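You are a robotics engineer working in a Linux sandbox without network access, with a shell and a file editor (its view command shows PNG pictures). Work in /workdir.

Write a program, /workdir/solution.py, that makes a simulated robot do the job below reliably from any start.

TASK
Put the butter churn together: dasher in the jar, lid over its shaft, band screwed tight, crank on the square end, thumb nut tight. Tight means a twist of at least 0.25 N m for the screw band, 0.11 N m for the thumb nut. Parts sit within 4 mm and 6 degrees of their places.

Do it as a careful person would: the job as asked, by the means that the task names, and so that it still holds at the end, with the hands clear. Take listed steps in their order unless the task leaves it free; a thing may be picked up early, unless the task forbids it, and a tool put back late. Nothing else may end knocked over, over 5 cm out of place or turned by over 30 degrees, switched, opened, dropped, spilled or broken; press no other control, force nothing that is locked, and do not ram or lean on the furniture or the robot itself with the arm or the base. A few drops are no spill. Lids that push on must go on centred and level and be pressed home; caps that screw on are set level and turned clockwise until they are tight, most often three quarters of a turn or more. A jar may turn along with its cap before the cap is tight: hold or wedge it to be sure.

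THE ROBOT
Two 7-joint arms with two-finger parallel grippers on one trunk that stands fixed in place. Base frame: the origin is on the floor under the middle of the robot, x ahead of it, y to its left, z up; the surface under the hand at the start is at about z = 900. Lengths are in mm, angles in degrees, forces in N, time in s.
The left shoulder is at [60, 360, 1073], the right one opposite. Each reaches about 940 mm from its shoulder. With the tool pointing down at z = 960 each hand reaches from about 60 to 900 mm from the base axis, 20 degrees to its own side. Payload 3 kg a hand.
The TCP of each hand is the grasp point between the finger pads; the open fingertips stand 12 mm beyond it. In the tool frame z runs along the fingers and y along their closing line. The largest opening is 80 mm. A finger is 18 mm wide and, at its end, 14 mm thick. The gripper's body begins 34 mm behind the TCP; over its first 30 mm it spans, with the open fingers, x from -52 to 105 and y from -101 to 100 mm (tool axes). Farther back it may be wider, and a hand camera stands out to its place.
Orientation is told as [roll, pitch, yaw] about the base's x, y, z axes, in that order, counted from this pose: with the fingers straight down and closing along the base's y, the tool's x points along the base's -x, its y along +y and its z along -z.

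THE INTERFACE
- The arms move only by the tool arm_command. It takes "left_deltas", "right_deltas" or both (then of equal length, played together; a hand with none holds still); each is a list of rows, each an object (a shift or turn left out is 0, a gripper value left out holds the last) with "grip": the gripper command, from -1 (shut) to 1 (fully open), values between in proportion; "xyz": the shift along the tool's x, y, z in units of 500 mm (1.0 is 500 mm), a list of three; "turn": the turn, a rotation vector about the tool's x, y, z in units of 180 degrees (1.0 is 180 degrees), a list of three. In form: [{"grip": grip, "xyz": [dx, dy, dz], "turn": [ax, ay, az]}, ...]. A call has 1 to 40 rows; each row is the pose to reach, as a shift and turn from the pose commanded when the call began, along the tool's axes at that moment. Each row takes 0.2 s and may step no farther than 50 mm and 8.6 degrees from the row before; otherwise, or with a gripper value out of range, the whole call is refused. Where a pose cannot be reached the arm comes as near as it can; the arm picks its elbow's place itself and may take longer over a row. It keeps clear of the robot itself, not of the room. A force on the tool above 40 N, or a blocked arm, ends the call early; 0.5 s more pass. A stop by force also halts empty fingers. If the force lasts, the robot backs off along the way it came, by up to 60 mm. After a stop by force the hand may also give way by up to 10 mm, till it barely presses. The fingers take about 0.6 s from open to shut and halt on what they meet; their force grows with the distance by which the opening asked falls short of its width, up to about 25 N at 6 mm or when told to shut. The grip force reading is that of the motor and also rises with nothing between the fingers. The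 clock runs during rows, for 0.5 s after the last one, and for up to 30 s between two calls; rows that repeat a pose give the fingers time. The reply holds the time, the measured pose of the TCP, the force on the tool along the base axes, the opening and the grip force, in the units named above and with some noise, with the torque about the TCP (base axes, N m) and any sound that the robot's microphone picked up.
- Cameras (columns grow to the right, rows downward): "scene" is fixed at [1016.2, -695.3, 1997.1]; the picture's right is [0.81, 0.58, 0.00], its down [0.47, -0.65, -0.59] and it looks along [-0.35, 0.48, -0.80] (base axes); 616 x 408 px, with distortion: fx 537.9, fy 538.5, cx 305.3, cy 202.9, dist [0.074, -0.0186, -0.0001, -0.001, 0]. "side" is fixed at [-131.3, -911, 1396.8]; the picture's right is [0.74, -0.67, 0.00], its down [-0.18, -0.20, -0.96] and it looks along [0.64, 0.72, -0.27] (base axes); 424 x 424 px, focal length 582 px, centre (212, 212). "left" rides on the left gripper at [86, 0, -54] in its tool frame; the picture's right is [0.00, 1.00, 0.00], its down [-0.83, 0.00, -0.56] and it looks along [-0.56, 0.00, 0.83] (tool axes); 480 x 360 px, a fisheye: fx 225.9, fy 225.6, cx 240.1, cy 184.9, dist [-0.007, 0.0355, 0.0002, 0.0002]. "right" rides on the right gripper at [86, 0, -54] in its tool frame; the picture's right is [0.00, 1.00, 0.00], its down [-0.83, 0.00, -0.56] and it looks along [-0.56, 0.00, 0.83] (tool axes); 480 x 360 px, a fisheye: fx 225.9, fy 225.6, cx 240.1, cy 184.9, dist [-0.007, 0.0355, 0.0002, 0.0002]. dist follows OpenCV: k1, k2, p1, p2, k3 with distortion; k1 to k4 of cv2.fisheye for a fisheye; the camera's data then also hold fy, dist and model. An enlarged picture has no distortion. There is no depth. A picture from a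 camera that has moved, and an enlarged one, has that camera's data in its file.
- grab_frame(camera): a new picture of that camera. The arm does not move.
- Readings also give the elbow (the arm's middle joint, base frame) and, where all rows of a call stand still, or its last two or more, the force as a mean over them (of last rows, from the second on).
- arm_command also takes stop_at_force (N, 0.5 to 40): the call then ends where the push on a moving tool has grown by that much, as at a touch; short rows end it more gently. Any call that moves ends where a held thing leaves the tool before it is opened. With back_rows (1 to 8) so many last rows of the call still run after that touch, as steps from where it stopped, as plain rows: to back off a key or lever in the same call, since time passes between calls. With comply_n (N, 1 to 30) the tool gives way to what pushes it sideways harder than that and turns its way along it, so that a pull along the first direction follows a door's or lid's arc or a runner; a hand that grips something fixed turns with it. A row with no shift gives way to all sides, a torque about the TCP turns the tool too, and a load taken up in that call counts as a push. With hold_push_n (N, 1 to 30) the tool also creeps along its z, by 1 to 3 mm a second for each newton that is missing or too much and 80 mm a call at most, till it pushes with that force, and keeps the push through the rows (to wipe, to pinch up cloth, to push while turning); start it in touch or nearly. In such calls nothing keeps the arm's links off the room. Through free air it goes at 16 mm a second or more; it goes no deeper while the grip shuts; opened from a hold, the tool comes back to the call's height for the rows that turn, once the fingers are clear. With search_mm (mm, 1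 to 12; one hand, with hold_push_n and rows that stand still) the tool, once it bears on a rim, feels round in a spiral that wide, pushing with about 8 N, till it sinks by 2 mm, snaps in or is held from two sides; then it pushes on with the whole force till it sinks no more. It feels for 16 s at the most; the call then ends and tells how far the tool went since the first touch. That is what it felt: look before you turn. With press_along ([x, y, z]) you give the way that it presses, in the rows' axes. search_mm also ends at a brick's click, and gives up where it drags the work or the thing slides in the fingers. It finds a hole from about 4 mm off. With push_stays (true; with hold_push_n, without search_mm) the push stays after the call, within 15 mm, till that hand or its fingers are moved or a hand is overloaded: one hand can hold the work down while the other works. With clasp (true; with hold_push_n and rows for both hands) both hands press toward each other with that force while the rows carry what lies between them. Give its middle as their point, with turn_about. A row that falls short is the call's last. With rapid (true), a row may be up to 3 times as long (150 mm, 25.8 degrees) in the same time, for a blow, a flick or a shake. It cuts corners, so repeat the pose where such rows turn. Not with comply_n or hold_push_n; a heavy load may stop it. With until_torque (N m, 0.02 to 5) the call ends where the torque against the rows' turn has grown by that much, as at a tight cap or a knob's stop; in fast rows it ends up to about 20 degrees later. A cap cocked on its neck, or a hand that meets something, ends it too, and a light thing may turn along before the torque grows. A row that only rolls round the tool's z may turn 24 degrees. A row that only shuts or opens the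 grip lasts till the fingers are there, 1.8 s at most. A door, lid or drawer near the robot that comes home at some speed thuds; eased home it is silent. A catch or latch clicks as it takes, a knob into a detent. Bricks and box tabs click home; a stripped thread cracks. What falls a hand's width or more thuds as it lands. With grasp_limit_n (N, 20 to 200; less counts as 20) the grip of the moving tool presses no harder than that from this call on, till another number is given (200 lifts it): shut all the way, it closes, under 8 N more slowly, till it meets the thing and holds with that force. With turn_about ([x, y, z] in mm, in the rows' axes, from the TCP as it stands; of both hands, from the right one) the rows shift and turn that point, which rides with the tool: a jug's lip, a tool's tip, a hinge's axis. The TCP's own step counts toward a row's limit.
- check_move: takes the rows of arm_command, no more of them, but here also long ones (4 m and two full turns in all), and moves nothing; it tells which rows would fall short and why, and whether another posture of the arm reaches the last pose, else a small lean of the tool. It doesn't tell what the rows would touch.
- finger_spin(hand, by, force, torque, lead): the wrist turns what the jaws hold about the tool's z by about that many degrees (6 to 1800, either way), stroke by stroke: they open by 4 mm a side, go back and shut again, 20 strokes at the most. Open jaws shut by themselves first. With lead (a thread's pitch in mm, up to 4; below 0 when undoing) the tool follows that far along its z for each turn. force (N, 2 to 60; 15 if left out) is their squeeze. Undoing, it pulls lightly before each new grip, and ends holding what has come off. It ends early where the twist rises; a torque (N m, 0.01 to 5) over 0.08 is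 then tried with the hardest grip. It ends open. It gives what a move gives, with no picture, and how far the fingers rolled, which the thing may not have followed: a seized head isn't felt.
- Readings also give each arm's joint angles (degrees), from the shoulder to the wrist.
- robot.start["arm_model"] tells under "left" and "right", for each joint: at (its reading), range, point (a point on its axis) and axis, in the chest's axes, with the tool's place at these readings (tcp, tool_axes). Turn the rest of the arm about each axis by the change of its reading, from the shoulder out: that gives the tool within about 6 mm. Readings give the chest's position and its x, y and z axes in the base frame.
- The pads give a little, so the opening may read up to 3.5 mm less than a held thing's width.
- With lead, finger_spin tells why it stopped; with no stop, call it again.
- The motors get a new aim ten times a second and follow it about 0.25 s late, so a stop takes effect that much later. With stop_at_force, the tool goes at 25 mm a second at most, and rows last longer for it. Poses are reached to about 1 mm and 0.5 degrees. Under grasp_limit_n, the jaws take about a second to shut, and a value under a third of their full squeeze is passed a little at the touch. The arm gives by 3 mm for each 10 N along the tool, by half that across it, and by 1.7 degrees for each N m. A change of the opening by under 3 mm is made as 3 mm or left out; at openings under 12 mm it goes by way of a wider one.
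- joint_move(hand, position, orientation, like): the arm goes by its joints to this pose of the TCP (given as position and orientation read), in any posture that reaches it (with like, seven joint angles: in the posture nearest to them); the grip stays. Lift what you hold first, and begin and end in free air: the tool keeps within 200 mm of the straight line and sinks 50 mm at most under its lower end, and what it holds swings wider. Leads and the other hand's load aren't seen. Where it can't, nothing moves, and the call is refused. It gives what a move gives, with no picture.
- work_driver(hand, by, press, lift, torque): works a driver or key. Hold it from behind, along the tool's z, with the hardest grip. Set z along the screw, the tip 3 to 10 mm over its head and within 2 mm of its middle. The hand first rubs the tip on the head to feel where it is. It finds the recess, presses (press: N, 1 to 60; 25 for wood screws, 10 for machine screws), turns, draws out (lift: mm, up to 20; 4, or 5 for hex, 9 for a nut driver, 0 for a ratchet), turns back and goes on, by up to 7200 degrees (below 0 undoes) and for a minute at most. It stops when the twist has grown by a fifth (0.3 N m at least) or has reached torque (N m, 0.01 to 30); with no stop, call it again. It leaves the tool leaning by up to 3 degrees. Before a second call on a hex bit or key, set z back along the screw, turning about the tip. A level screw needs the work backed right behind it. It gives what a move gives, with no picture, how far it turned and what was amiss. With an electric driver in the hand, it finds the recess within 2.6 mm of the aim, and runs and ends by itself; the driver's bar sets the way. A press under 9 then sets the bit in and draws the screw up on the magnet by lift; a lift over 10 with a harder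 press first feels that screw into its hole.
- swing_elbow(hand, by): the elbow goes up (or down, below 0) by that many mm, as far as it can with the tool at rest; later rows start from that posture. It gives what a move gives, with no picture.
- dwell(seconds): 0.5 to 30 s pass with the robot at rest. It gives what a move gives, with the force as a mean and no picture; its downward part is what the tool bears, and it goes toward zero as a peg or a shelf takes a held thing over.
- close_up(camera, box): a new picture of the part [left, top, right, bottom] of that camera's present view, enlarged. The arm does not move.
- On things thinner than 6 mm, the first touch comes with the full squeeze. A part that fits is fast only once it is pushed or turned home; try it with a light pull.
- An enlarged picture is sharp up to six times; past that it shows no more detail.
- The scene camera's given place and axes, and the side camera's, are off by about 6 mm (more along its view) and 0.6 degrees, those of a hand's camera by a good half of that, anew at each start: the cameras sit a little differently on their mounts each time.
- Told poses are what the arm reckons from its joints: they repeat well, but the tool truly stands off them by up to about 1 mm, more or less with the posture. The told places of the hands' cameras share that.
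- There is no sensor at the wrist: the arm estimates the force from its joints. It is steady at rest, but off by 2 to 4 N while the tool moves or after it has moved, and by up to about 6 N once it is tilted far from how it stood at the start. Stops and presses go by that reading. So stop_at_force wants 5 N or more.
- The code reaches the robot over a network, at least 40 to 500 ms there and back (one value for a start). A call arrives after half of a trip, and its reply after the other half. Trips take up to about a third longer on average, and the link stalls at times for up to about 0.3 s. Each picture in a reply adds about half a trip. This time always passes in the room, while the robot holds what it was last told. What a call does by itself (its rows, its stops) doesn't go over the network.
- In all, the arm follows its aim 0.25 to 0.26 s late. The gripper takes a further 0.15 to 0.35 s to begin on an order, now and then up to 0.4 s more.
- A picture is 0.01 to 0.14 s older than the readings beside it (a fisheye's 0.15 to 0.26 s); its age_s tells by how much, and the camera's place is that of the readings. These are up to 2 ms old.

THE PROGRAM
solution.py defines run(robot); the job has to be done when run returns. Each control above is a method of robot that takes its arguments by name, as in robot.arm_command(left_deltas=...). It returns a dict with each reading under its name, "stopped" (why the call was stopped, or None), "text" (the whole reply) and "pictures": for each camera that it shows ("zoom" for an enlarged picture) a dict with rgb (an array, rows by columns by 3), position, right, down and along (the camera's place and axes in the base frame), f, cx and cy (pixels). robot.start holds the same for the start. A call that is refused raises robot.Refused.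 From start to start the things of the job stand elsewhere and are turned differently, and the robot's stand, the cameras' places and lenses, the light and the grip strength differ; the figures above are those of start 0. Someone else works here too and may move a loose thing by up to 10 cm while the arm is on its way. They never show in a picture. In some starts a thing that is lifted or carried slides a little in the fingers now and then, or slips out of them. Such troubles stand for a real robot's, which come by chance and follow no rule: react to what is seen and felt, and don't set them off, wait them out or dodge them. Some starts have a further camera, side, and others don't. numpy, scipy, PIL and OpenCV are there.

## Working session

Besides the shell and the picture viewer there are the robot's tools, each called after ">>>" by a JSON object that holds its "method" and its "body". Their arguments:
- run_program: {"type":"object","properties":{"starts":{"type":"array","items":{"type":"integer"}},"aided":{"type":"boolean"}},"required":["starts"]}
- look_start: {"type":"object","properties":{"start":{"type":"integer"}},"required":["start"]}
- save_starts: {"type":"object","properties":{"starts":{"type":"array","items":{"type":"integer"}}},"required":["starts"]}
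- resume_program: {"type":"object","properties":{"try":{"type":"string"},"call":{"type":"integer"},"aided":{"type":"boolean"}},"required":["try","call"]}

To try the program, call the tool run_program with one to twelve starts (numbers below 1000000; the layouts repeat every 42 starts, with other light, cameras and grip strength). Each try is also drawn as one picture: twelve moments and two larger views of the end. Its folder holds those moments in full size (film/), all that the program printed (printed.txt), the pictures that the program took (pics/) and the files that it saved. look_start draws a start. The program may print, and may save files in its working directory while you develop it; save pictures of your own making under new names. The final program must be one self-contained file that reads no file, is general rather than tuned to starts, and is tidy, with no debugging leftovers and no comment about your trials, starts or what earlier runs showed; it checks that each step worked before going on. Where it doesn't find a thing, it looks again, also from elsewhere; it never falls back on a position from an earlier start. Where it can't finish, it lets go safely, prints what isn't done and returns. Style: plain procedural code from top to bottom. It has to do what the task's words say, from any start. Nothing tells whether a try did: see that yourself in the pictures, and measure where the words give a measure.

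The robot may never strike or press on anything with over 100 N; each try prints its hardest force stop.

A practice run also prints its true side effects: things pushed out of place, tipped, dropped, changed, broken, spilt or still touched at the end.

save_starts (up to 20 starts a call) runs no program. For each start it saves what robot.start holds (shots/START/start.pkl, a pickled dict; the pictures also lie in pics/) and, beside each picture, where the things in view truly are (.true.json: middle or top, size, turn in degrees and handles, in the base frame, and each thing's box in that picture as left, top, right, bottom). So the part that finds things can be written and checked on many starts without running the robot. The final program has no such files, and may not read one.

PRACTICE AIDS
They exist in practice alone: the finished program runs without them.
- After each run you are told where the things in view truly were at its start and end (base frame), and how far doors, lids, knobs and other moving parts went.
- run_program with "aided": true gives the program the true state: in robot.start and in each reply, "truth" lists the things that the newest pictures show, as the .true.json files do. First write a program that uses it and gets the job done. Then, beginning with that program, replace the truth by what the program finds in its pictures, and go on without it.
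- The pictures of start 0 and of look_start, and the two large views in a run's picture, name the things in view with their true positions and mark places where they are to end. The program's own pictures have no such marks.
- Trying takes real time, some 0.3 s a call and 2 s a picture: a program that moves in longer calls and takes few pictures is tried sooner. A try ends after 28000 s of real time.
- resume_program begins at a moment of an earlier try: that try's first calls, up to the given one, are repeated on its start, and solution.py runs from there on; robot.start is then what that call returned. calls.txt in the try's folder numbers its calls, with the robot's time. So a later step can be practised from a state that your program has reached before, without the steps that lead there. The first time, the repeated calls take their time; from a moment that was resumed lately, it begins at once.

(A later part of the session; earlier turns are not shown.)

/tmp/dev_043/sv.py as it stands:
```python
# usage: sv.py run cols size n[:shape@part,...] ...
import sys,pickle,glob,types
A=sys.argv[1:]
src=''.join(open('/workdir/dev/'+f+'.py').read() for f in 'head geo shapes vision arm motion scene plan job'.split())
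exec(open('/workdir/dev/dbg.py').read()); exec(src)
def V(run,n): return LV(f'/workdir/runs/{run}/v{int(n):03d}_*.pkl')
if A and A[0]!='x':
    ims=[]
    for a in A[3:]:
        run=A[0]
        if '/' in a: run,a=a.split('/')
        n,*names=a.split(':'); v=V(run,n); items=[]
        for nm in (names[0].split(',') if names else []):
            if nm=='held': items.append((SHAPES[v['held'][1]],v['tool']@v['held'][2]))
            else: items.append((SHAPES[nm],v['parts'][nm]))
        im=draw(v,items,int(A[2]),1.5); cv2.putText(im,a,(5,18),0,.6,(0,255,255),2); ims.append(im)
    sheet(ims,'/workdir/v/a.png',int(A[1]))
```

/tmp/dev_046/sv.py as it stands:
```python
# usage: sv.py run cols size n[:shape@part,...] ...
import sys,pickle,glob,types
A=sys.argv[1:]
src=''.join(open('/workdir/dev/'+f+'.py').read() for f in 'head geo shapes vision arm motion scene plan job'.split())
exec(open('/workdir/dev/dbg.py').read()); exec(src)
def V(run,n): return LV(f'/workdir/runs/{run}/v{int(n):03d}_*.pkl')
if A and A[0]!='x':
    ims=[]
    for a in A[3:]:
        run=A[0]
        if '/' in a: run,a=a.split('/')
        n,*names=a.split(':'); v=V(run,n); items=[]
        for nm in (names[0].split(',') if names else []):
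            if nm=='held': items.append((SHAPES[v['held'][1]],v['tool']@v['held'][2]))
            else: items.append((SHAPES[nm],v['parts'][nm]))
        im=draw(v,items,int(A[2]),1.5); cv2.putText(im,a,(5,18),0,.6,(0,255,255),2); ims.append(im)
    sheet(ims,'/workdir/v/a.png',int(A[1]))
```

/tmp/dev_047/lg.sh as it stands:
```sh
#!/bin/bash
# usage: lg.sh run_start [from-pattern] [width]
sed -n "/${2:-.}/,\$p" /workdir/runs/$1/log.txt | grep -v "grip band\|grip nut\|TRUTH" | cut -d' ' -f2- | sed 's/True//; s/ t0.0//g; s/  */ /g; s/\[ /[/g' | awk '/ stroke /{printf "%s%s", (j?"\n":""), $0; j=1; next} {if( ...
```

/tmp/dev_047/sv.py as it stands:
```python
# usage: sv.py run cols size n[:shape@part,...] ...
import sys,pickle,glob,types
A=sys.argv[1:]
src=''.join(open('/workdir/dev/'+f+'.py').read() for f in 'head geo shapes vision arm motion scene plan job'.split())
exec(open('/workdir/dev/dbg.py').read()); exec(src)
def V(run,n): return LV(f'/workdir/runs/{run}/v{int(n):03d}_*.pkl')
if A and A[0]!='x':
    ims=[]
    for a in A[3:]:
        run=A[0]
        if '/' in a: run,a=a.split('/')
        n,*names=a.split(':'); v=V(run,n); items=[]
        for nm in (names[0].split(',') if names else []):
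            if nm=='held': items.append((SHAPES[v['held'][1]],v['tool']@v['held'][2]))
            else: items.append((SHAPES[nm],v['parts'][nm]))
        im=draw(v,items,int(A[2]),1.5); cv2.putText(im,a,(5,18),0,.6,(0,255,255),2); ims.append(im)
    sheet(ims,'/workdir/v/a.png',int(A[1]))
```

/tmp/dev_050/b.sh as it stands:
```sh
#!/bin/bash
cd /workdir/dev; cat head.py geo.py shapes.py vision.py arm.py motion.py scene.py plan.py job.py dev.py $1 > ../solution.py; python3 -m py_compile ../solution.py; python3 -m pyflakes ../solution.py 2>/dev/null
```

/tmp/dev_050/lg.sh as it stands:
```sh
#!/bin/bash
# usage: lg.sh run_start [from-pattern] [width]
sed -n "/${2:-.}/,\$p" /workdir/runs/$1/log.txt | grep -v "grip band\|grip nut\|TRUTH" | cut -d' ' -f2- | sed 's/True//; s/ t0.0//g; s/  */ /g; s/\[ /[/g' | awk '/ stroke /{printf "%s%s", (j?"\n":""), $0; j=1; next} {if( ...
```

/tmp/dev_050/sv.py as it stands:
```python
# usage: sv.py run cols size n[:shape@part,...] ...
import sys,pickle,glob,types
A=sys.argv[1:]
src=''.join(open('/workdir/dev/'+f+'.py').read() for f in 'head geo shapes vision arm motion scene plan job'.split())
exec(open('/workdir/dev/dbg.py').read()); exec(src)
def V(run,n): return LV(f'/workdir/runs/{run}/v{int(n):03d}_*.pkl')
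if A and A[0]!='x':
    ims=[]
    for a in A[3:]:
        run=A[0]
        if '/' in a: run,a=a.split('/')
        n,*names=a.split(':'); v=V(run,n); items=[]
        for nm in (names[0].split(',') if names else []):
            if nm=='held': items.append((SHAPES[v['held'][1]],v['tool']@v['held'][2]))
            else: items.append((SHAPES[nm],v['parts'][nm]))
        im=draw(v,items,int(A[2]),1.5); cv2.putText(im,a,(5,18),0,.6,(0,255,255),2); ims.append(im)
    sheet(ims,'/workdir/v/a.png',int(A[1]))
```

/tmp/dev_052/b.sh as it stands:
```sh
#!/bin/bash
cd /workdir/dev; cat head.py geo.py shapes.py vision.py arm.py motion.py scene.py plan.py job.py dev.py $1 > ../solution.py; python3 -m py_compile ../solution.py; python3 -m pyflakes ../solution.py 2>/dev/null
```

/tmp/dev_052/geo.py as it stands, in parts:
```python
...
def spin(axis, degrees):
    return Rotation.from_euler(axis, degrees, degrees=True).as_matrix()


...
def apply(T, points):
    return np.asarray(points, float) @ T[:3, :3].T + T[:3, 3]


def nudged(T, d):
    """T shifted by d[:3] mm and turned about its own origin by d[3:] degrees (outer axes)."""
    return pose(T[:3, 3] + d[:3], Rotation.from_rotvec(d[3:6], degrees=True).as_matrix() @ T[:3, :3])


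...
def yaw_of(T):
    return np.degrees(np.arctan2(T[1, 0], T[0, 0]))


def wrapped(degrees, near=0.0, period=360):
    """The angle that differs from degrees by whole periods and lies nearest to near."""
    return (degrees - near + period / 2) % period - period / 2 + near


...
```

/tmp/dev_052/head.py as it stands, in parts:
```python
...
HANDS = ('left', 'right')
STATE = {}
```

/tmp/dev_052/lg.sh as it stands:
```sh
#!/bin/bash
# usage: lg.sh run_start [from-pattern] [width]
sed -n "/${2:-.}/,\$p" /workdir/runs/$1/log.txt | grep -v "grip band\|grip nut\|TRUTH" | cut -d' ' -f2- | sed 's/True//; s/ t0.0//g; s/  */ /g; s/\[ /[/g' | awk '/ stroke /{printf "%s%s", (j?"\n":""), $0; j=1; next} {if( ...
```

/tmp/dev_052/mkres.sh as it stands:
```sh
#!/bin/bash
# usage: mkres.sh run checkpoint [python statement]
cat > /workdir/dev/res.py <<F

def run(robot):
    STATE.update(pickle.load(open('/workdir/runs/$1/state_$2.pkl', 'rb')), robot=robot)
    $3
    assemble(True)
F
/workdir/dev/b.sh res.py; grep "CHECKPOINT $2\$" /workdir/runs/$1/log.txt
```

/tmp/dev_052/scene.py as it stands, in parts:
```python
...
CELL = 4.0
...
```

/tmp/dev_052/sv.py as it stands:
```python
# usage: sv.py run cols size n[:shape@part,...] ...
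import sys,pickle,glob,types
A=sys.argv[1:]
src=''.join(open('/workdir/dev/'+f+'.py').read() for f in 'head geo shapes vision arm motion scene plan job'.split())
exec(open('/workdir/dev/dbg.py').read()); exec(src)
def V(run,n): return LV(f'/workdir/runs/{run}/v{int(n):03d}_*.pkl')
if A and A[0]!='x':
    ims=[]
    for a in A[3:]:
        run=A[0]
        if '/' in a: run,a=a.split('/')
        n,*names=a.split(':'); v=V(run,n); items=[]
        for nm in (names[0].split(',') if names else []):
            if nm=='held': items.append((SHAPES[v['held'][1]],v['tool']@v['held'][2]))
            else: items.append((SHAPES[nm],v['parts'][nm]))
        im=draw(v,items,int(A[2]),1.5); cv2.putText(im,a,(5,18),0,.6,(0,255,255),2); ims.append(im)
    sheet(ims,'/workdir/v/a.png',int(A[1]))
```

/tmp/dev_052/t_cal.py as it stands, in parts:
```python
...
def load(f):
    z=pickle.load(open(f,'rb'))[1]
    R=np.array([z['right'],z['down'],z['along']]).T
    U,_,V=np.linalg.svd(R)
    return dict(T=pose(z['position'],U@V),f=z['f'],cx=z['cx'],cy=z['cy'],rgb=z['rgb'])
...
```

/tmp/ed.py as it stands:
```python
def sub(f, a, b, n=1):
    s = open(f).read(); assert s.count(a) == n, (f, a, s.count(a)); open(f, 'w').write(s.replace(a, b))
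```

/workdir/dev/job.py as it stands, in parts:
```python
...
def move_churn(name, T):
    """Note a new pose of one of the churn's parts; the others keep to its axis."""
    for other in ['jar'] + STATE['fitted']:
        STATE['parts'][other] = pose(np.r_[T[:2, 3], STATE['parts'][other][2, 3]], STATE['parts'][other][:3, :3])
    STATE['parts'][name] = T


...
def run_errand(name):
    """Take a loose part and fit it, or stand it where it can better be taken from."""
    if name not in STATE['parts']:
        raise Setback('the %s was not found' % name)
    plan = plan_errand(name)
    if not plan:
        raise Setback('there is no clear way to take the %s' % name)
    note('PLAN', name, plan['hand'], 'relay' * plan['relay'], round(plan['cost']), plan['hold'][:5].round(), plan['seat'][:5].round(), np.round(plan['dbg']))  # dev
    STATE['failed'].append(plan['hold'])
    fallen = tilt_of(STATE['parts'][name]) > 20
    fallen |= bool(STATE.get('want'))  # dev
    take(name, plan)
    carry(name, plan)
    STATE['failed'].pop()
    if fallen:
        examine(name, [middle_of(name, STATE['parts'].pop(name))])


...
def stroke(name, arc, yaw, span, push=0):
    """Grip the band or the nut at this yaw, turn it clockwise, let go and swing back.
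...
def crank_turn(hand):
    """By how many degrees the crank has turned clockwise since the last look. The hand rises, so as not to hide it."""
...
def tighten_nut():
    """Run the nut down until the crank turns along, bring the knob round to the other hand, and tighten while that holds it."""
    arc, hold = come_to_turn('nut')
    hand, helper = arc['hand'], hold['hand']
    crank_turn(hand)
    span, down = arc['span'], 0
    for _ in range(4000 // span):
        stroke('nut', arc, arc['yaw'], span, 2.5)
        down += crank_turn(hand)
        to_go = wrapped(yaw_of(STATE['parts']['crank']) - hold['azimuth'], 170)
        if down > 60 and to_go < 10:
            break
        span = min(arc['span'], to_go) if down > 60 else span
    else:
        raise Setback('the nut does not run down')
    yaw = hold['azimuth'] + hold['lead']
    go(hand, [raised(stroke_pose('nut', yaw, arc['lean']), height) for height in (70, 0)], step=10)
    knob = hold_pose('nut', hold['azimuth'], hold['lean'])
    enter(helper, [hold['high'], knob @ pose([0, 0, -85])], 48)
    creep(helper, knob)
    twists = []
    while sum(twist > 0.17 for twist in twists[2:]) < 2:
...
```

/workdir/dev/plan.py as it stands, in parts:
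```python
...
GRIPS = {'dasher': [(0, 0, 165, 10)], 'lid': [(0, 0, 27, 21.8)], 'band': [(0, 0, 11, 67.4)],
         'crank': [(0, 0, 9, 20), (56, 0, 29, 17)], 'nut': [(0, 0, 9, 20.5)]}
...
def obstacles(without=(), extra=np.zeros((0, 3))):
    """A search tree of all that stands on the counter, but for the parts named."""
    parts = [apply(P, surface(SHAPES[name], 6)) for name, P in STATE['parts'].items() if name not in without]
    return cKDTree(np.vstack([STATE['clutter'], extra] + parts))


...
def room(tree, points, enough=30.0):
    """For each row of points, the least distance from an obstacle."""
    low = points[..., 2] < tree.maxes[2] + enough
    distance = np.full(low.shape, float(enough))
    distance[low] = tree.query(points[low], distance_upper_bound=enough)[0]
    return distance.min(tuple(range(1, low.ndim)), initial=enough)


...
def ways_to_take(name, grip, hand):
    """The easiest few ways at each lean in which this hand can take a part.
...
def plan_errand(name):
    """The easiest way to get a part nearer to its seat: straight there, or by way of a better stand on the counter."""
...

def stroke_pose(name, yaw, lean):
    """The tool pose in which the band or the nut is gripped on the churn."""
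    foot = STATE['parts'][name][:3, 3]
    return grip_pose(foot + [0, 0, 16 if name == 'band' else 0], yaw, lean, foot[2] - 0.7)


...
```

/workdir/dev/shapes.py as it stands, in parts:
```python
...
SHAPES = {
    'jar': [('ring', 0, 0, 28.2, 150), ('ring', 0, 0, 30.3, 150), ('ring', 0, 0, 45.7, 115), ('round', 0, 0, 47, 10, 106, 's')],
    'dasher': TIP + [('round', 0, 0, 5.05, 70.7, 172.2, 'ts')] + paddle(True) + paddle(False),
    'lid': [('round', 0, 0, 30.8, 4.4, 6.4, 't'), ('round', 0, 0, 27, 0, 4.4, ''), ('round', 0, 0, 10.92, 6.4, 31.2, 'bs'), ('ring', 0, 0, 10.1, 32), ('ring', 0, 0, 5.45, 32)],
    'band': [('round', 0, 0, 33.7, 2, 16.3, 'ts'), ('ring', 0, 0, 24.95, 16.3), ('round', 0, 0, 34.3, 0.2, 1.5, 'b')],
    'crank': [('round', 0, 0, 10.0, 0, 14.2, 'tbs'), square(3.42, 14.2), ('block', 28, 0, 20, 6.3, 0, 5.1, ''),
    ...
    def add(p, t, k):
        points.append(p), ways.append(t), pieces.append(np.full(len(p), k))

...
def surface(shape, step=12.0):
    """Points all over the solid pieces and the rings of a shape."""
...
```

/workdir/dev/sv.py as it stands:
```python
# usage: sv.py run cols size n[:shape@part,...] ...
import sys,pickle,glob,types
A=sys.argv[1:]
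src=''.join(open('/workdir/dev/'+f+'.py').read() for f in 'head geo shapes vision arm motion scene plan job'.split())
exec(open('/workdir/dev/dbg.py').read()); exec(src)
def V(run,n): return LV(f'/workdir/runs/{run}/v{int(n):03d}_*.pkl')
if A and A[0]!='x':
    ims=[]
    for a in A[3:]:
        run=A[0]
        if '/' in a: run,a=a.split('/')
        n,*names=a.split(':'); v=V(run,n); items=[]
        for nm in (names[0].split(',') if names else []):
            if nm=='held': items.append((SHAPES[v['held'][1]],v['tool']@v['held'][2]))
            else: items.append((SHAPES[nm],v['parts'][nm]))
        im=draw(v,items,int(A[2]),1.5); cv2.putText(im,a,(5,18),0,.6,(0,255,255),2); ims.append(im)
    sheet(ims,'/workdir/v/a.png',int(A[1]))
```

```bash
cd /workdir/dev; cat > /tmp/p1.py <<'E'
exec(open('/tmp/ed.py').read())
sub('job.py', """    span, down = arc['span'], 0
    for _ in range(4000 // span):
        stroke('nut', arc, arc['yaw'], span, 2.5)
        down += crank_turn(hand)
        to_go = wrapped(yaw_of(STATE['parts']['crank']) - hold['azimuth'], 170)
        if down > 60 and to_go < 10:
            break
        span = min(arc['span'], to_go) if down > 60 else span
""", """    span, down = arc['span'], False
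    for _ in range(4000 // span):
        stroke('nut', arc, arc['yaw'], span, 2.5)
        turn = crank_turn(hand)
        down |= turn > 0.4 * span
        to_go = wrapped(yaw_of(STATE['parts']['crank']) - hold['azimuth'], 170)
        if down and to_go < 10:
            break
        span = min(arc['span'], to_go + span * (turn < 5)) if down else span
""")
E
python3 /tmp/p1.py; ./b.sh
cat > t59.py <<'E'
import sys; A0=sys.argv[1:]; sys.argv=['x','x']
exec(open('/workdir/dev/sv.py').read())
import time,os
def note(*a): pass
seen=set()
for d in sorted(glob.glob('/workdir/runs/04[689]_*')+glob.glob('/workdir/runs/05[123]_*'),reverse=True):
    lay=int(d.split('start')[1])%42
    f=d+'/state_tighten_band_.pkl'
    if lay%2!=int(A0[0]) or (lay in seen and lay!=2) or not os.path.exists(f): continue
    seen.add(lay)
    STATE.update(pickle.load(open(f,'rb'))); STATE['failed']=[]; t=time.time()
    out=[min([way['cost'] for grip in GRIPS[name] for hand in HANDS for way in ways_to_take(name, grip, hand)], default=999) if name in STATE['parts'] else -1 for name in ('crank','nut')]
    print(d.split('/')[-1],lay,np.round(out),STATE['parts']['jar'][:2,3].round(),[STATE['parts'][n][:2,3].round().tolist() for n in ('crank','nut') if n in STATE['parts']],'%.1fs'%(time.time()-t),flush=True)
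E
(python3 t59.py 0 > /tmp/o0 & python3 t59.py 1 > /tmp/o1; wait); cat /tmp/o0 /tmp/o1; grep -h "pointer" ../runs/053_start8[45]/log.txt | cut -c1-120 | tail -50
```

```text
053_start90 6 [10.  1.] [676. -44.] [[557.0, 20.0], [579.0, -115.0]] 7.9s
053_start88 4 [5. 3.] [ 743. -109.] [[783.0, 39.0], [659.0, -260.0]] 5.2s
053_start86 2 [ 10. 141.] [760.  14.] [[696.0, -157.0], [909.0, -128.0]] 1.9s
053_start84 0 [10.  5.] [652. -19.] [[704.0, -185.0], [770.0, -103.0]] 4.8s
053_start66 24 [1. 3.] [575. 170.] [[609.0, -7.0], [622.0, 58.0]] 10.3s
053_start58 16 [ 5. 64.] [724. -56.] [[612.0, -184.0], [737.0, -266.0]] 3.8s
052_start68 26 [2. 1.] [625. 150.] [[586.0, -284.0], [574.0, -61.0]] 10.5s
052_start64 22 [14.  9.] [656. -29.] [[698.0, -229.0], [533.0, -92.0]] 4.7s
052_start52 10 [2. 0.] [590.  60.] [[576.0, -296.0], [679.0, -33.0]] 6.2s
052_start28 28 [16.  7.] [ 670. -100.] [[785.0, -197.0], [538.0, -138.0]] 5.9s
051_start62 20 [1. 1.] [534.  22.] [[579.0, -323.0], [527.0, -127.0]] 4.4s
051_start56 14 [15.  0.] [586.  61.] [[699.0, -92.0], [535.0, -95.0]] 7.2s
051_start50 8 [24. 14.] [659. -17.] [[716.0, -291.0], [745.0, -64.0]] 1.9s
049_start60 18 [18.  3.] [745.  51.] [[887.0, -203.0], [810.0, -335.0]] 2.6s
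049_start54 12 [3. 7.] [754.  72.] [[730.0, -102.0], [726.0, -168.0]] 6.0s
049_start44 2 [ 9. 87.] [748.  28.] [[696.0, -156.0], [907.0, -126.0]] 3.9s
053_start87 3 [0. 2.] [504. 206.] [[568.0, -53.0], [667.0, -14.0]] 9.6s
053_start85 1 [21.  2.] [696. -33.] [[802.0, -35.0], [707.0, -318.0]] 3.7s
053_start71 29 [20. 35.] [690.  65.] [[752.0, -50.0], [745.0, -161.0]] 3.3s
053_start69 27 [16.  6.] [713.  -4.] [[670.0, -161.0], [603.0, -199.0]] 4.2s
053_start63 21 [20.  1.] [606.  22.] [[685.0, -127.0], [689.0, 118.0]] 5.3s
053_start103 19 [16.  4.] [581.   2.] [[712.0, -255.0], [732.0, 13.0]] 2.8s
052_start89 5 [28.  0.] [769. -83.] [[788.0, -253.0], [710.0, -351.0]] 3.7s
052_start65 23 [10.  4.] [714. -21.] [[603.0, -127.0], [765.0, -267.0]] 5.6s
052_start59 17 [21.  1.] [585. 289.] [[666.0, -231.0], [750.0, 43.0]] 3.7s
051_start57 15 [ 8. 26.] [ 645. -124.] [[629.0, -369.0], [797.0, -247.0]] 3.9s
051_start55 13 [16.  0.] [679.   9.] [[727.0, -170.0], [598.0, -305.0]] 6.8s
051_start53 11 [17.  1.] [668. -13.] [[697.0, -101.0], [649.0, 102.0]] 3.1s
051_start51 9 [2. 5.] [558.  74.] [[667.0, 59.0], [579.0, -46.0]] 3.5s
049_start67 25 [31. 17.] [709.  97.] [[897.0, 40.0], [820.0, -129.0]] 1.5s
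049_start49 7 [6. 1.] [608. 158.] [[568.0, -49.0], [682.0, 45.0]] 5.9s
412 c209 v83 pointer (653.4 -22.9 907.3 y73.5 t0.0) {-0.6 -1.9 0.1 y2 t0}
451 c228 v84 pointer (652.0 -18.8 907.3 y46.8 t0.0) {0.0 -1.8 0.1 y-3 t1}
566 c289 v108 pointer (652.1 -17.4 1079.9 y-38.4 t1.9) 0.59 {-0.6 0.0 2.4 y-0 t7}
584 c297 v110 pointer (653.2 -17.4 1080.3 y-41.7 t3.4) 0.63 {-0.7 0.3 2.4 y-1 t7}
602 c305 v112 pointer (651.3 -17.1 1081.1 y-42.4 t7.3) 0.88 {-1.0 -0.3 0.5 y1 t7}
621 c313 v114 pointer (651.1 -17.4 1081.7 y-44.2 t7.6) 0.89 {0.3 -0.2 0.9 y-0 t7}
639 c321 v116 pointer (651.2 -17.2 1081.3 y-46.9 t7.5) 0.87 {0.3 -0.0 0.6 y0 t7}
656 c329 v118 pointer (651.3 -17.0 1081.6 y-48.2 t7.6) 0.84 {0.0 -0.2 0.8 y1 t7}
675 c337 v120 pointer (651.7 -16.8 1081.5 y-54.2 t7.3) 0.87 {-0.3 -0.1 0.9 y-0 t7}
692 c345 v122 pointer (652.1 -16.7 1081.3 y-56.5 t7.2) 0.86 {0.0 -0.6 0.8 y1 t7}
710 c353 v124 pointer (652.5 -17.0 1081.3 y-62.6 t7.3) 0.87 {-0.3 -0.5 0.7 y0 t7}
728 c361 v126 pointer (652.2 -16.8 1081.4 y-63.6 t7.3) 0.85 {-0.1 -0.6 0.9 y0 t7}
746 c369 v128 pointer (652.2 -17.8 1081.4 y-75.0 t6.0) 0.83 {1.0 -0.0 0.4 y1 t6}
764 c377 v130 pointer (652.1 -17.1 1081.5 y-88.1 t4.6) 0.77 {0.8 0.1 1.3 y1 t5}
782 c385 v132 pointer (652.8 -17.5 1081.3 y-97.5 t3.0) 0.81 {-0.2 -0.4 0.9 y1 t3}
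800 c393 v134 pointer (652.9 -17.7 1081.1 y-100.2 t1.2) 0.78 {0.0 0.1 1.5 y1 t2}
817 c401 v136 pointer (652.7 -17.8 1081.0 y-99.4 t0.8) 0.79 {0.0 -0.4 1.2 y1 t0}
835 c409 v138 pointer (653.2 -17.5 1081.0 y145.2 t1.0) 0.78 {0.2 -0.1 1.5 y0 t0}
847 c417 v140 pointer (653.0 -17.7 1080.8 y112.7 t0.3) 0.79 {-0.4 -0.7 0.9 y-0 t0}
945 c480 v142 pointer (652.2 -17.5 1080.8 y108.0 t0.7) 0.80 {-0.1 -0.8 1.1 y0 t0}
232 c121 v55 pointer (688.4 -37.4 906.9 y7.6 t0.0) {1.4 -1.4 -0.3 y93 t0}
244 c127 v56 pointer (688.3 -36.8 906.9 y3.0 t0.0) {1.3 -1.8 -0.3 y92 t0}
257 c133 v57 pointer (689.0 -35.9 906.9 y-0.6 t0.0) {1.0 -1.9 -0.3 y91 t0}
269 c139 v58 pointer (689.7 -35.3 906.9 y-5.3 t0.0) {0.7 -1.3 -0.3 y93 t0}
281 c145 v59 pointer (690.5 -34.3 906.9 y-8.7 t0.0) {0.5 -2.3 -0.3 y92 t0}
292 c151 v60 pointer (690.8 -34.2 906.9 y-11.6 t0.0) {0.8 -1.2 -0.3 y91 t0}
304 c157 v61 pointer (691.1 -33.0 906.9 y-18.0 t0.0) {1.1 -2.0 -0.3 y86 t0}
316 c163 v62 pointer (692.0 -31.9 906.9 y-19.5 t0.0) {1.0 -0.9 -0.3 y89 t0}
329 c169 v63 pointer (692.8 -30.6 906.9 y-26.1 t0.0) {-0.2 -1.6 -0.3 y86 t0}
341 c175 v64 pointer (693.9 -29.9 906.9 y13.5 t0.0) {-0.1 -0.9 -0.3 y-176 t0}
352 c181 v65 pointer (693.6 -29.9 906.9 y44.3 t0.0) {-0.4 -0.9 -0.3 y-87 t0}
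386 c198 v66 pointer (696.0 -33.0 906.9 y37.6 t0.0) {-1.0 0.0 -0.3 y-87 t1}
559 c278 v93 pointer (696.0 -32.2 1081.2 y32.2 t5.7) 0.82 {0.7 -0.7 1.4 y0 t7}
579 c286 v95 pointer (695.2 -32.7 1080.7 y19.8 t7.0) 0.88 {0.1 0.1 0.2 y1 t7}
598 c294 v97 pointer (695.8 -32.7 1080.5 y16.1 t7.0) 0.87 {0.3 -0.6 0.0 y0 t7}
617 c302 v99 pointer (695.9 -33.0 1080.1 y9.5 t7.1) 0.84 {-0.0 -0.8 -0.4 y-0 t7}
636 c310 v101 pointer (695.0 -32.8 1080.3 y7.0 t7.1) 0.86 {-0.6 -0.9 -0.2 y0 t7}
656 c318 v103 pointer (694.7 -32.7 1079.9 y5.0 t7.2) 0.88 {-0.8 -0.8 -0.6 y0 t7}
675 c326 v105 pointer (695.4 -32.8 1079.9 y4.6 t7.1) 0.87 {-0.1 -0.2 -0.6 y-0 t7}
694 c334 v107 pointer (695.3 -33.0 1079.9 y1.6 t7.0) 0.88 {-0.2 -1.0 -0.5 y-0 t7}
714 c342 v109 pointer (695.0 -32.7 1080.1 y-0.4 t7.0) 0.87 {-0.5 -0.7 -0.4 y1 t7}
733 c350 v111 pointer (695.1 -33.5 1080.1 y0.2 t7.0) 0.88 {-0.4 -1.1 -0.4 y0 t7}
752 c358 v113 pointer (695.7 -33.3 1079.9 y-2.6 t6.0) 0.89 {-0.1 -0.8 -1.0 y0 t6}
772 c366 v115 pointer (695.2 -33.2 1079.7 y-3.6 t4.6) 0.86 {-0.0 -0.7 -0.6 y0 t4}
791 c374 v117 pointer (695.3 -32.8 1079.6 y-6.1 t3.3) 0.87 {-0.5 -1.0 -0.9 y-0 t3}
811 c382 v119 pointer (696.0 -33.0 1079.5 y-9.8 t1.7) 0.87 {-0.7 -0.9 -0.3 y0 t1}
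830 c390 v121 pointer (696.3 -32.5 1079.6 y-40.7 t1.2) 0.87 {-0.2 -0.6 -0.6 y0 t0}
849 c398 v123 pointer (695.4 -33.3 1079.8 y172.0 t0.7) 0.87 {-0.7 -0.6 -0.5 y0 t0}
863 c406 v125 pointer (696.1 -33.9 1079.6 y111.1 t1.3) 0.90 {-0.1 -0.7 -0.5 y-1 t0}
945 c451 v127 pointer (695.1 -33.1 1079.7 y106.9 t0.5) 0.84 {0.2 -0.2 -0.1 y-0 t0}
```

```bash
cd /workdir/dev; cat > t60.py <<'E'
import sys; A0=sys.argv[1:]; sys.argv=['x','x']
exec(open('/workdir/dev/sv.py').read())
import time,os
def note(*a): pass
for d in A0:
    STATE.update(pickle.load(open('/workdir/runs/%s/state_tighten_band_.pkl'%d,'rb'))); STATE['failed']=[]; t=time.time()
    jar=STATE['parts']['jar']; tree=obstacles(['jar']+STATE['fitted'])
    for shift in [np.zeros(3)]+[spin('z',a)@[30,0,0] for a in range(0,360,45)]:
        J=nudged(jar,np.r_[shift,0,0,0]); move_churn('jar',J)
        out=[min([way['cost'] for grip in GRIPS[name] for hand in HANDS for way in ways_to_take(name, grip, hand)], default=999) for name in ('crank','nut')]
        p=plan_errand('nut') if out[1]<200 else None
        print(d,shift.round(),np.round(out),room(tree,apply(J,surface(SHAPES['jar']))[None],100).round(),p and (p['relay'],round(p['cost']),p['hold'].round(),np.round(p['dbg'])),flush=True)
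E
(python3 t60.py 053_start86 > /tmp/o0 & python3 t60.py 049_start44 053_start58 > /tmp/o1; wait); cat /tmp/o0 /tmp/o1; ./lg.sh 053_start86 "PLAN turn band" | tail -60
```

```text
053_start86 [0. 0. 0.] [ 10. 141.] [73.] None
053_start86 [30.  0.  0.] [ 10. 141.] [88.] None
053_start86 [21. 21.  0.] [ 9. 87.] [100.] (False, 193, array([ 907., -127.,  917.,  150.,  -42.,    0.]), array([ 3., 22.]))
053_start86 [ 0. 30.  0.] [ 8. 87.] [100.] (False, 193, array([ 907., -127.,  917.,  150.,  -42.,    0.]), array([ 3., 22.]))
053_start86 [-21.  21.   0.] [ 8. 87.] [86.] (False, 193, array([ 907., -127.,  917.,  150.,  -42.,    0.]), array([ 3., 22.]))
053_start86 [-30.   0.   0.] [ 11. 141.] [64.] None
053_start86 [-21. -21.   0.] [ 14. 999.] [45.] None
053_start86 [ -0. -30.   0.] [ 14. 999.] [46.] None
053_start86 [ 21. -21.   0.] [ 13. 999.] [66.] None
049_start44 [0. 0. 0.] [ 9. 87.] [80.] (False, 158, array([ 905., -126.,  917.,  180.,  -42.,    0.]), array([ 4., 49.]))
049_start44 [30.  0.  0.] [ 9. 87.] [92.] (False, 158, array([ 905., -126.,  917.,  180.,  -42.,    0.]), array([ 4., 41.]))
049_start44 [21. 21.  0.] [ 7. 72.] [100.] (False, 152, array([ 905., -125.,  917.,  150.,  -42.,    0.]), array([ 3., 22.]))
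049_start44 [ 0. 30.  0.] [ 7. 43.] [100.] (False, 80, array([ 905., -126.,  917.,  170.,  -42.,    0.]), array([ 6., 38.]))
049_start44 [-21.  21.   0.] [ 7. 72.] [96.] (False, 152, array([ 905., -125.,  917.,  150.,  -42.,    0.]), array([ 3., 22.]))
049_start44 [-30.   0.   0.] [10. 72.] [74.] (False, 152, array([ 905., -125.,  917.,  150.,  -42.,    0.]), array([ 3., 22.]))
049_start44 [-21. -21.   0.] [ 13. 135.] [54.] (False, 255, array([ 905., -126.,  917.,  170.,  -50.,    0.]), array([ 2., 19.]))
049_start44 [ -0. -30.   0.] [ 14. 135.] [52.] (False, 255, array([ 905., -126.,  917.,  170.,  -50.,    0.]), array([ 2., 19.]))
049_start44 [ 21. -21.   0.] [ 11. 181.] [69.] None
053_start58 [0. 0. 0.] [ 5. 64.] [90.] (False, 78, array([ 736., -267.,  917.,   40.,   30.,    0.]), array([14., 44.]))
053_start58 [30.  0.  0.] [ 2. 27.] [100.] (False, 45, array([ 736., -265.,  917.,  -70.,   30.,    0.]), array([11., 25.]))
053_start58 [21. 21.  0.] [ 2. 27.] [100.] (False, 46, array([ 736., -265.,  917.,  -70.,   30.,    0.]), array([11., 30.]))
053_start58 [ 0. 30.  0.] [ 2. 27.] [100.] (False, 45, array([ 736., -265.,  917.,  -70.,   30.,    0.]), array([11., 27.]))
053_start58 [-21.  21.   0.] [ 3. 64.] [100.] (False, 78, array([ 736., -267.,  917.,   40.,   30.,    0.]), array([14., 44.]))
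053_start58 [-30.   0.   0.] [ 7. 64.] [82.] (False, 78, array([ 736., -267.,  917.,   40.,   30.,    0.]), array([14., 45.]))
053_start58 [-21. -21.   0.] [11. 64.] [63.] (False, 78, array([ 736., -267.,  917.,   40.,   30.,    0.]), array([14., 45.]))
053_start58 [ -0. -30.   0.] [ 5. 65.] [63.] (False, 78, array([ 736., -267.,  917.,   40.,   30.,    0.]), array([14., 45.]))
053_start58 [ 21. -21.   0.] [ 3. 38.] [82.] (False, 69, array([ 736., -265.,  917.,  -70.,   30.,    0.]), array([ 7., 30.]))
c194 v67 pointer (758.9 21.0 907.3 y-11.2) {-0.1 -1.0 0.1 y-86 t0}
c197 v67 stroke 40 [-1.56 -0.06 -0.8 -39.7 ] [-1.1 -0.7 1.4] 0.08 rel 319 jar -149 67.90 [-0.2 0.9 -1.3] o-0.09 d0.17 | (758.5 20.4 1037.8 y-7.8) 0.95
c200 v68 pointer (758.5 20.4 907.3 y-50.2) {0.5 -1.6 0.1 y-92 t0}
c203 v68 stroke 40 [-1.71 0.15 0.16 -40.1 ] [-1.4 -0.6 1.9] 0.06 rel 318 jar 171 67.90 [-0.1 0.7 -1.8] o-0.04 d0.10 | (758.5 20.4 1037.7 y-7.8) 0.94
c206 v69 pointer (758.5 20.4 907.3 y-86.4) {-0.5 -0.6 0.1 y-88 t0}
c211 v69 press [-0.77 0.23 -6.02] [-1.2 2.1 29.3]
c214 v69 stroke 12 [-0.17 -0.2 -0.33 -10.9 ] [-1.1 -0.1 2. ] 0.78 rel 313 jar 165 67.90 [-1.6 0.7 30.2] o0.12 d0.66
c219 v69 stroke 12 [-0.87 0.6 -0.13 -10.85] [3.9 3. 2.8] 0.90 rel 313 jar 159 67.90 [-3.2 -1.1 30.5] o0.12 d0.78 | (760.5 13.9 1037.6 y-7.8) 0.95
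c223 v70 pointer (760.5 13.9 907.3 y-94.8) {-0.5 0.9 0.1 y-92 t2}
c225 v70 CHECKPOINT tighten_band_
c225 v70 PLAN crank right 23 [695. -158. 917. 69. 30.] [759. 14. 1096. -15. 30.] [26. 12.]
c228 v71 see crank (695.7 -158.0 901.6 y80.1) 0.85 {-0.6 -1.2 1.6 y0 t0}
c230 v72 see crank (696.2 -157.2 900.6 y80.2) 0.82 {-0.2 -0.4 0.6 y0 t0}
c232 v73 see crank (696.4 -156.9 900.3 y80.2) 0.79 {0.0 -0.1 0.3 y0 t0}
c233 v73 grip crank 18.70 39.30
c237 v74 held crank [0.1 0.1 0.1 0.1 0.3 -0.3] [1.7 0. -0.3 -0. 2.2 -5.2] 0.61 0.75 {0.2 2.6 0.9 y5 t2} {2.1 -0.3 -0.4 y0 t2}
c240 v76 see churn (760.3 14.8 900.4 y-5.0) 0.77 {0.3 0.8 0.4 y-165 t0}
c240 v76 see dasher (759.7 15.3 907.8 y-92.4) 0.63 {-1.3 2.3 0.6 y-89 t2}
c242 v77 held crank [-0.2 0. 0. -0. -0. -0.1] [-1.2 0.1 0.1 -0.1 0.2 -0.2] 0.76 0.75 {2.4 -0.7 -0.1 y-1 t0} {1.5 -0.5 -0.1 y-1 t0}
c243 v78 see dasher (759.8 15.2 908.1 y-92.7) 0.66 {-1.2 2.2 0.9 y-90 t2}
c244 v78 lower 0.40 [1.7 -1.9 0.5] 18.30
c249 v80 seated crank (760.5 14.9 1081.9 y-9.8 t4.2) 0.88 over 1.2 {-0.3 -0.2 2.1 y0 t7}
c251 v80 CHECKPOINT run_errand_crank
c251 v80 SETBACK there is no clear way to take the nut 
c286 v96 survey nut 909,-127 0.50 jar 761,15 0.44
c294 v99 examine nut [909. -127. 907.43]
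c294 v99 rests nut (907.5 -126.9 900.6 y0.0) 0.88 (912.8 -125.0 907.0 y-161.3 t59.0) 0.59 (914.3 -126.2 910.4 y-172.5 t90.0) 0.67 (908.1 -126.8 916.7 y-180.0 t180.0) 0.69 {'name': 'thumb nut
c294 v99 CHECKPOINT recover_nut
c294 v99 SETBACK there is no clear way to take the nut 
c329 v115 survey nut 908,-128 0.48 jar 761,15 0.44
c337 v118 examine nut [908. -128. 907.43]
c337 v118 rests nut (907.8 -126.9 899.8 y0.0) 0.89 (910.4 -121.7 907.3 y-135.0 t59.0) 0.57 (913.6 -124.8 910.3 y18.8 t90.0) 0.67 (908.5 -126.7 915.9 y-180.0 t180.0) 0.70 {'name': 'thumb nut'
c337 v118 CHECKPOINT recover_nut
c337 v118 SETBACK there is no clear way to take the nut 
c372 v134 survey nut 908,-127 0.48 jar 761,15 0.45
c380 v137 examine nut [908. -127. 907.43]
c380 v137 rests nut (907.5 -126.8 900.6 y0.0) 0.89 (911.6 -125.1 907.3 y-161.3 t59.0) 0.59 (914.4 -126.1 910.4 y-172.5 t90.0) 0.67 (908.2 -126.6 916.6 y-180.0 t180.0) 0.69 {'name': 'thumb nu
c380 v137 CHECKPOINT recover_nut
c380 v137 SETBACK there is no clear way to take the nut 
c415 v153 survey nut 908,-128 0.48 jar 761,15 0.45
c423 v156 examine nut [908. -128. 907.43]
c423 v156 rests nut (907.9 -126.9 900.5 y0.0) 0.89 (912.8 -124.6 906.7 y-153.8 t59.0) 0.53 (914.8 -126.2 910.3 y-172.5 t90.0) 0.67 (908.5 -126.8 916.7 y-180.0 t180.0) 0.71 {'name': 'thumb nu
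c423 v156 CHECKPOINT recover_nut
c423 v156 SETBACK there is no clear way to take the nut 
c458 v172 survey nut 909,-127 0.49 jar 761,15 0.44
c466 v175 examine nut [909. -127. 907.43]
c466 v175 rests nut (907.9 -127.1 900.5 y0.0) 0.89 (910.9 -124.0 907.6 y-150.0 t59.0) 0.52 (914.8 -126.4 910.3 y-172.5 t90.0) 0.67 (908.5 -127.0 916.6 y-180.0 t180.0) 0.71 {'name': 'thumb nu
c466 v175 CHECKPOINT recover_nut
c466 v175 SETBACK there is no clear way to take the nut 
c501 v191 survey nut 908,-127 0.50 jar 761,15 0.44
c509 v194 examine nut [908. -127. 907.43]
c509 v194 rests nut (907.7 -126.9 899.8 y0.0) 0.82 (912.2 -125.6 907.5 y-165.0 t59.0) 0.54 (914.4 -126.2 910.5 y-172.5 t90.0) 0.59 (908.5 -126.6 915.7 y-180.0 t180.0) 0.64 {'name': 'thumb nu
c509 v194 CHECKPOINT recover_nut
c509 v194 SETBACK there is no clear way to take the nut 
c544 v210 survey nut 909,-128 0.48 jar 761,15 0.44
c552 v213 examine nut [909. -128. 907.43]
c552 v213 rests nut (908.0 -126.8 900.3 y0.0) 0.87 (918.8 -122.5 909.0 y-157.5 t59.0) 0.38 (915.4 -126.3 909.6 y-176.3 t90.0) 0.66 (908.6 -126.6 916.3 y-180.0 t180.0) 0.68 {'name': 'thumb nu
c552 v213 CHECKPOINT recover_nut
c552 v213 SETBACK there is no clear way to take the nut 
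c556 v213 CHECKPOINT withdraw_
```

```bash
cd /workdir/dev; cat t52.py; ls ../runs/053_start86 | grep -v pkl; ls ../shots/2/pics 2>/dev/null; python3 t52.py 053_start86 run_errand_crank nut | tail -20
```

```text
import sys; A0=sys.argv[1:]; sys.argv=['x','x']
exec(open('/workdir/dev/sv.py').read())
import time
def note(*a): pass
STATE.update(pickle.load(open('/workdir/runs/%s/state_%s.pkl'%(A0[0],A0[1]),'rb')))
print({k:(P[:3,3].round().tolist(),round(tilt_of(P))) for k,P in STATE['parts'].items()})
c=STATE['clutter']; print(len(c)); 
im=np.zeros((CELLS[0]*4,CELLS[1]*4,3),np.uint8); im[cv2.resize(STATE['counter'].astype(np.uint8),None,fx=4,fy=4)>0]=40
for p in c[np.argsort(c[:,2])]: 
    u=(p[:2]-CORNER).astype(int); h=(p[2]-901)/224; cv2.rectangle(im,(u[1]-4,u[0]-4),(u[1]+4,u[0]+4),(int(255*h),int(255-255*h),100),-1)
for k,P in STATE['parts'].items():
    for p in apply(P,surface(SHAPES[k],6)): u=(p[:2]-CORNER).astype(int); cv2.circle(im,(int(u[1]),int(u[0])),1,(255,255,0),-1)
cv2.imwrite('/workdir/v/a.png',im[::-1,::-1])
name=A0[2]
for hand in HANDS:
    H=stance_of(hand,holds_on(name,GRIPS[name][0])); H=H[np.linalg.norm(wrist_from_shoulder(hand,H),axis=1)<812]; print(hand,len(H),H[:,3:5].round().tolist())
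    w=ways_to_take(name,GRIPS[name][0],hand)
    for x in w: print(hand,round(x['cost']),x['hold'].round())
print(free_spots(name,HANDS)[:4])
calls.txt
film
film.png
joints.txt
log.txt
pics
printed.txt
solution.py
000_left.json
000_left.png
000_left.true.json
000_right.json
000_right.png
000_right.true.json
000_scene.json
000_scene.png
000_scene.true.json
000_side.json
000_side.png
000_side.true.json
{'dasher': ([761.0, 15.0, 908.0], 0), 'lid': ([761.0, 15.0, 1046.0], 0), 'band': ([761.0, 15.0, 1038.0], 0), 'crank': ([761.0, 15.0, 1082.0], 4), 'nut': ([909.0, -128.0, 901.0], 0), 'jar': ([761.0, 15.0, 900.0], 0)}
18134
left 0 []
right 44 [[0.0, 30.0], [10.0, 30.0], [20.0, 30.0], [30.0, 30.0], [40.0, 30.0], [50.0, 30.0], [60.0, 30.0], [140.0, -42.0], [140.0, -50.0], [150.0, -30.0], [150.0, -42.0], [150.0, -50.0], [160.0, -30.0], [160.0, -42.0], [160.0, -50.0], [170.0, -30.0], [170.0, -42.0], [170.0, -50.0], [180.0, -30.0], [180.0, -42.0], [180.0, -50.0], [190.0, -30.0], [190.0, -42.0], [190.0, -50.0], [200.0, -30.0], [200.0, -42.0], [200.0, -50.0], [210.0, -30.0], [210.0, -42.0], [210.0, -50.0], [220.0, -30.0], [220.0, -42.0], [220.0, -50.0], [230.0, -30.0], [230.0, -42.0], [230.0, -50.0], [240.0, -30.0], [240.0, -42.0], [240.0, -50.0], [-110.0, -42.0], [-110.0, -50.0], [-30.0, 30.0], [-20.0, 30.0], [-10.0, 30.0]]
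right 141 [ 907. -128.  917.  190.  -42.    0.]
[array([ 728., -112.,  901.]), array([728., 200., 901.]), array([ 728., -184.,  901.]), array([ 728., -256.,  901.])]
```

View /workdir/v/a.png

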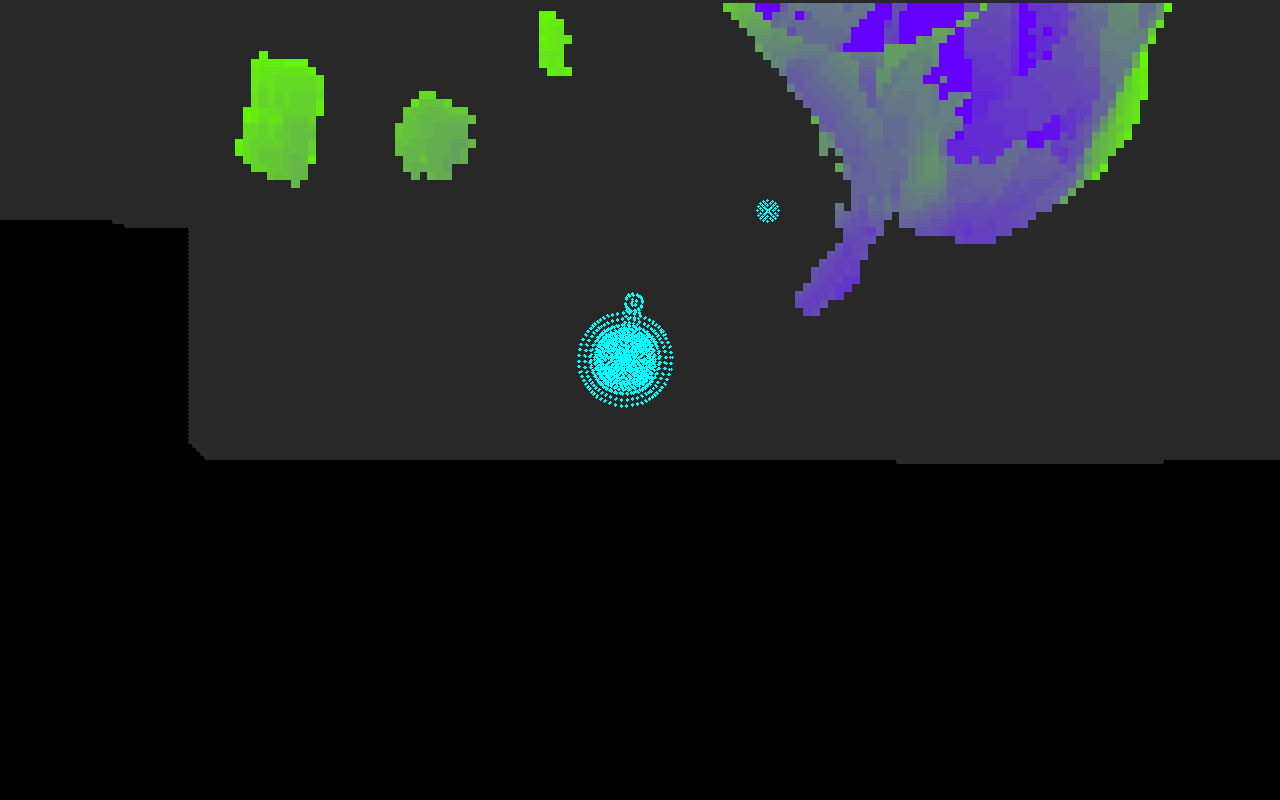

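View /workdir/shots/2/pics/000_scene.png

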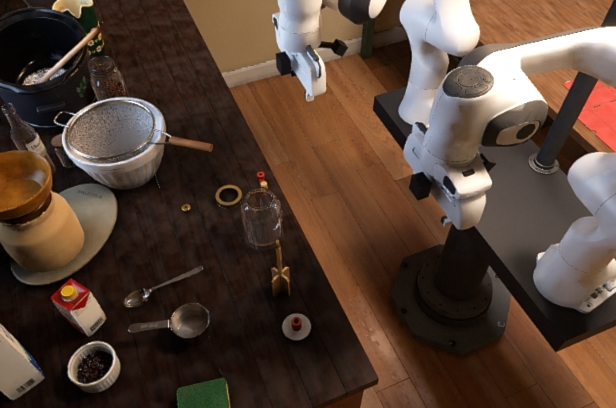

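```bash
cd /workdir/dev; cat > t61.py <<'E'
import sys; A0=sys.argv[1:]; sys.argv=['x','x']
exec(open('/workdir/dev/sv.py').read())
import time,os
def note(*a): pass
for d in A0:
  for cp in ('run_errand_crank','recover_nut'):
    f='/workdir/runs/%s/state_%s.pkl'%(d,cp)
    if not os.path.exists(f): continue
    STATE.update(pickle.load(open(f,'rb'))); STATE['failed']=[]; t=time.time()
    C=STATE['clutter']; n=cKDTree(C).query_ball_point(C,9,return_length=True)
    for least in (0,6,7):
        STATE['clutter']=C[n>=least]; c=STATE['clutter']; h=c[(c[:,0]<850)&(abs(c[:,1]+180)<60)]
        p=plan_errand('nut')
        print(d,cp,least,len(c),len(h),h.min(0),h.max(0),p and (p['relay'],round(p['cost']),p['hold'].round(),(p['start']-p['hold'])[:3].round(),np.round(p['dbg'])),flush=True)
E
(python3 t61.py 053_start86 > /tmp/o0 & python3 t61.py 049_start44 > /tmp/o1; wait); cat /tmp/o0 /tmp/o1; python3 - <<'E'
import json
for t in json.load(open('/workdir/shots/2/pics/000_scene.true.json')): 
    if isinstance(t,dict) and ('strain' in t['name'] or 'sieve' in t['name'] or 'bowl' in t['name']): print(t)
E
```

```text
053_start86 run_errand_crank 0 18134 80 [ 808. -216. 1037.] [ 848. -160. 1077.] None
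053_start86 run_errand_crank 6 15490 28 [ 816. -200. 1045.] [ 848. -168. 1061.] (False, 216, array([ 907., -128.,  917.,  190.,  -42.,    0.]), array([-98., -17.,  46.]), array([ 3., 42.]))
053_start86 run_errand_crank 7 12488 20 [ 816. -200. 1045.] [ 848. -168. 1061.] (False, 216, array([ 907., -128.,  917.,  190.,  -42.,    0.]), array([-98., -17.,  46.]), array([ 3., 42.]))
053_start86 recover_nut 0 18545 82 [ 808. -216. 1037.] [ 848. -160. 1077.] None
053_start86 recover_nut 6 15787 30 [ 808. -200. 1045.] [ 848. -160. 1061.] None
053_start86 recover_nut 7 12645 22 [ 816. -200. 1045.] [ 848. -168. 1061.] (False, 208, array([ 906., -126.,  917.,  170.,  -42.,    0.]), array([  0.,   0., 110.]), array([ 3., 20.]))
049_start44 run_errand_crank 0 14449 62 [ 808. -208. 1037.] [ 848. -160. 1069.] (False, 158, array([ 905., -126.,  917.,  180.,  -42.,    0.]), array([-100.,   -0.,   46.]), array([ 4., 50.]))
049_start44 run_errand_crank 6 11709 20 [ 816. -200. 1045.] [ 848. -168. 1061.] (False, 121, array([ 905., -125.,  917.,  160.,  -42.,    0.]), array([-59.,  22.,  90.]), array([ 5., 27.]))
049_start44 run_errand_crank 7 9124 12 [ 816. -200. 1053.] [ 848. -168. 1061.] (False, 114, array([ 905., -125.,  917.,  160.,  -42.,    0.]), array([-59.,  22.,  90.]), array([ 5., 27.]))
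```

```bash
cd /workdir/dev; cat > /tmp/p2.py <<'E'
exec(open('/tmp/ed.py').read())
sub('plan.py', """def stroke_pose(name, yaw, lean):""", '''def plan_closely(name):
    """Plan an errand with the outermost layer of the clutter left out, as the map errs on the large side."""
    clutter = STATE['clutter']
    STATE['clutter'] = clutter[cKDTree(clutter).query_ball_point(clutter, 2.2 * CELL, return_length=True) == 7]
    plan = plan_errand(name)
    STATE['clutter'] = clutter
    return plan


def stroke_pose(name, yaw, lean):''')
sub('job.py', "    plan = plan_errand(name)\n", "    plan = plan_errand(name) or plan_closely(name)\n")
E
python3 /tmp/p2.py; ./mkres.sh 053_start86 run_errand_crank; sed -n 249,253p ../runs/053_start86/calls.txt | cut -c1-150
```

```text
459 c251 v80 CHECKPOINT run_errand_crank
249 448.8 s close_up
250 456.6 s arm_command
251 459.3 s joint_move
252 461.4 s arm_command
253 462.7 s arm_command
```

>>> {"method": "resume_program", "body": {"try": "053_start86", "call": 251, "aided": true}}

```text
start 86: the program ran to its end; ended at 936 s after 237 calls; force stops 0; side effects: none; picture: runs/055_start86/film.png
truly, at the start (base frame, mm): churn jar middle [755.0, 25.0, 975.0], turned -86.0 degrees; wooden dasher middle [769.0, 181.0, 999.0], turned 115.0 degrees; churn lid middle [773.0, 282.0, 916.0], turned 91.0 degrees; crank middle [701.0, -130.0, 921.0], turned 80.0 degrees; screw band middle [796.0, -121.0, 908.0], turned -30.0 degrees; thumb nut middle [907.0, -127.0, 907.0], turned 124.0 degrees
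truly, at the end (base frame, mm): churn jar middle [760.0, 13.0, 975.0], turned 156.0 degrees; wooden dasher middle [761.0, 14.0, 1006.0], turned -96.0 degrees; churn lid middle [760.0, 13.0, 1061.0], turned -18.0 degrees; crank middle [759.0, -14.0, 1101.0], turned -93.0 degrees; screw band middle [760.0, 13.0, 1046.0], turned 110.0 degrees; thumb nut middle [761.0, 13.0, 1101.0], turned -82.0 degrees
truly, parts that move: top drawer slides from 0 (shut) to 465 (open) mm: 0 at the start, 0 to 0 on the way, 0 at the end; second drawer slides from 0 (shut) to 465 (open) mm: 0 at the start, 0 to 0 on the way, 0 at the end
935 c488 v136 TRUTH jar[760, 13, 975]y156t0 dasher[761, 14, 1006]y-96t1 lid[760, 13, 1061]y-18t0 band[760, 13, 1046]y110t0 crank[759, -14, 1101]y-93t1 nut[761, 13, 1101]y-82t1
```

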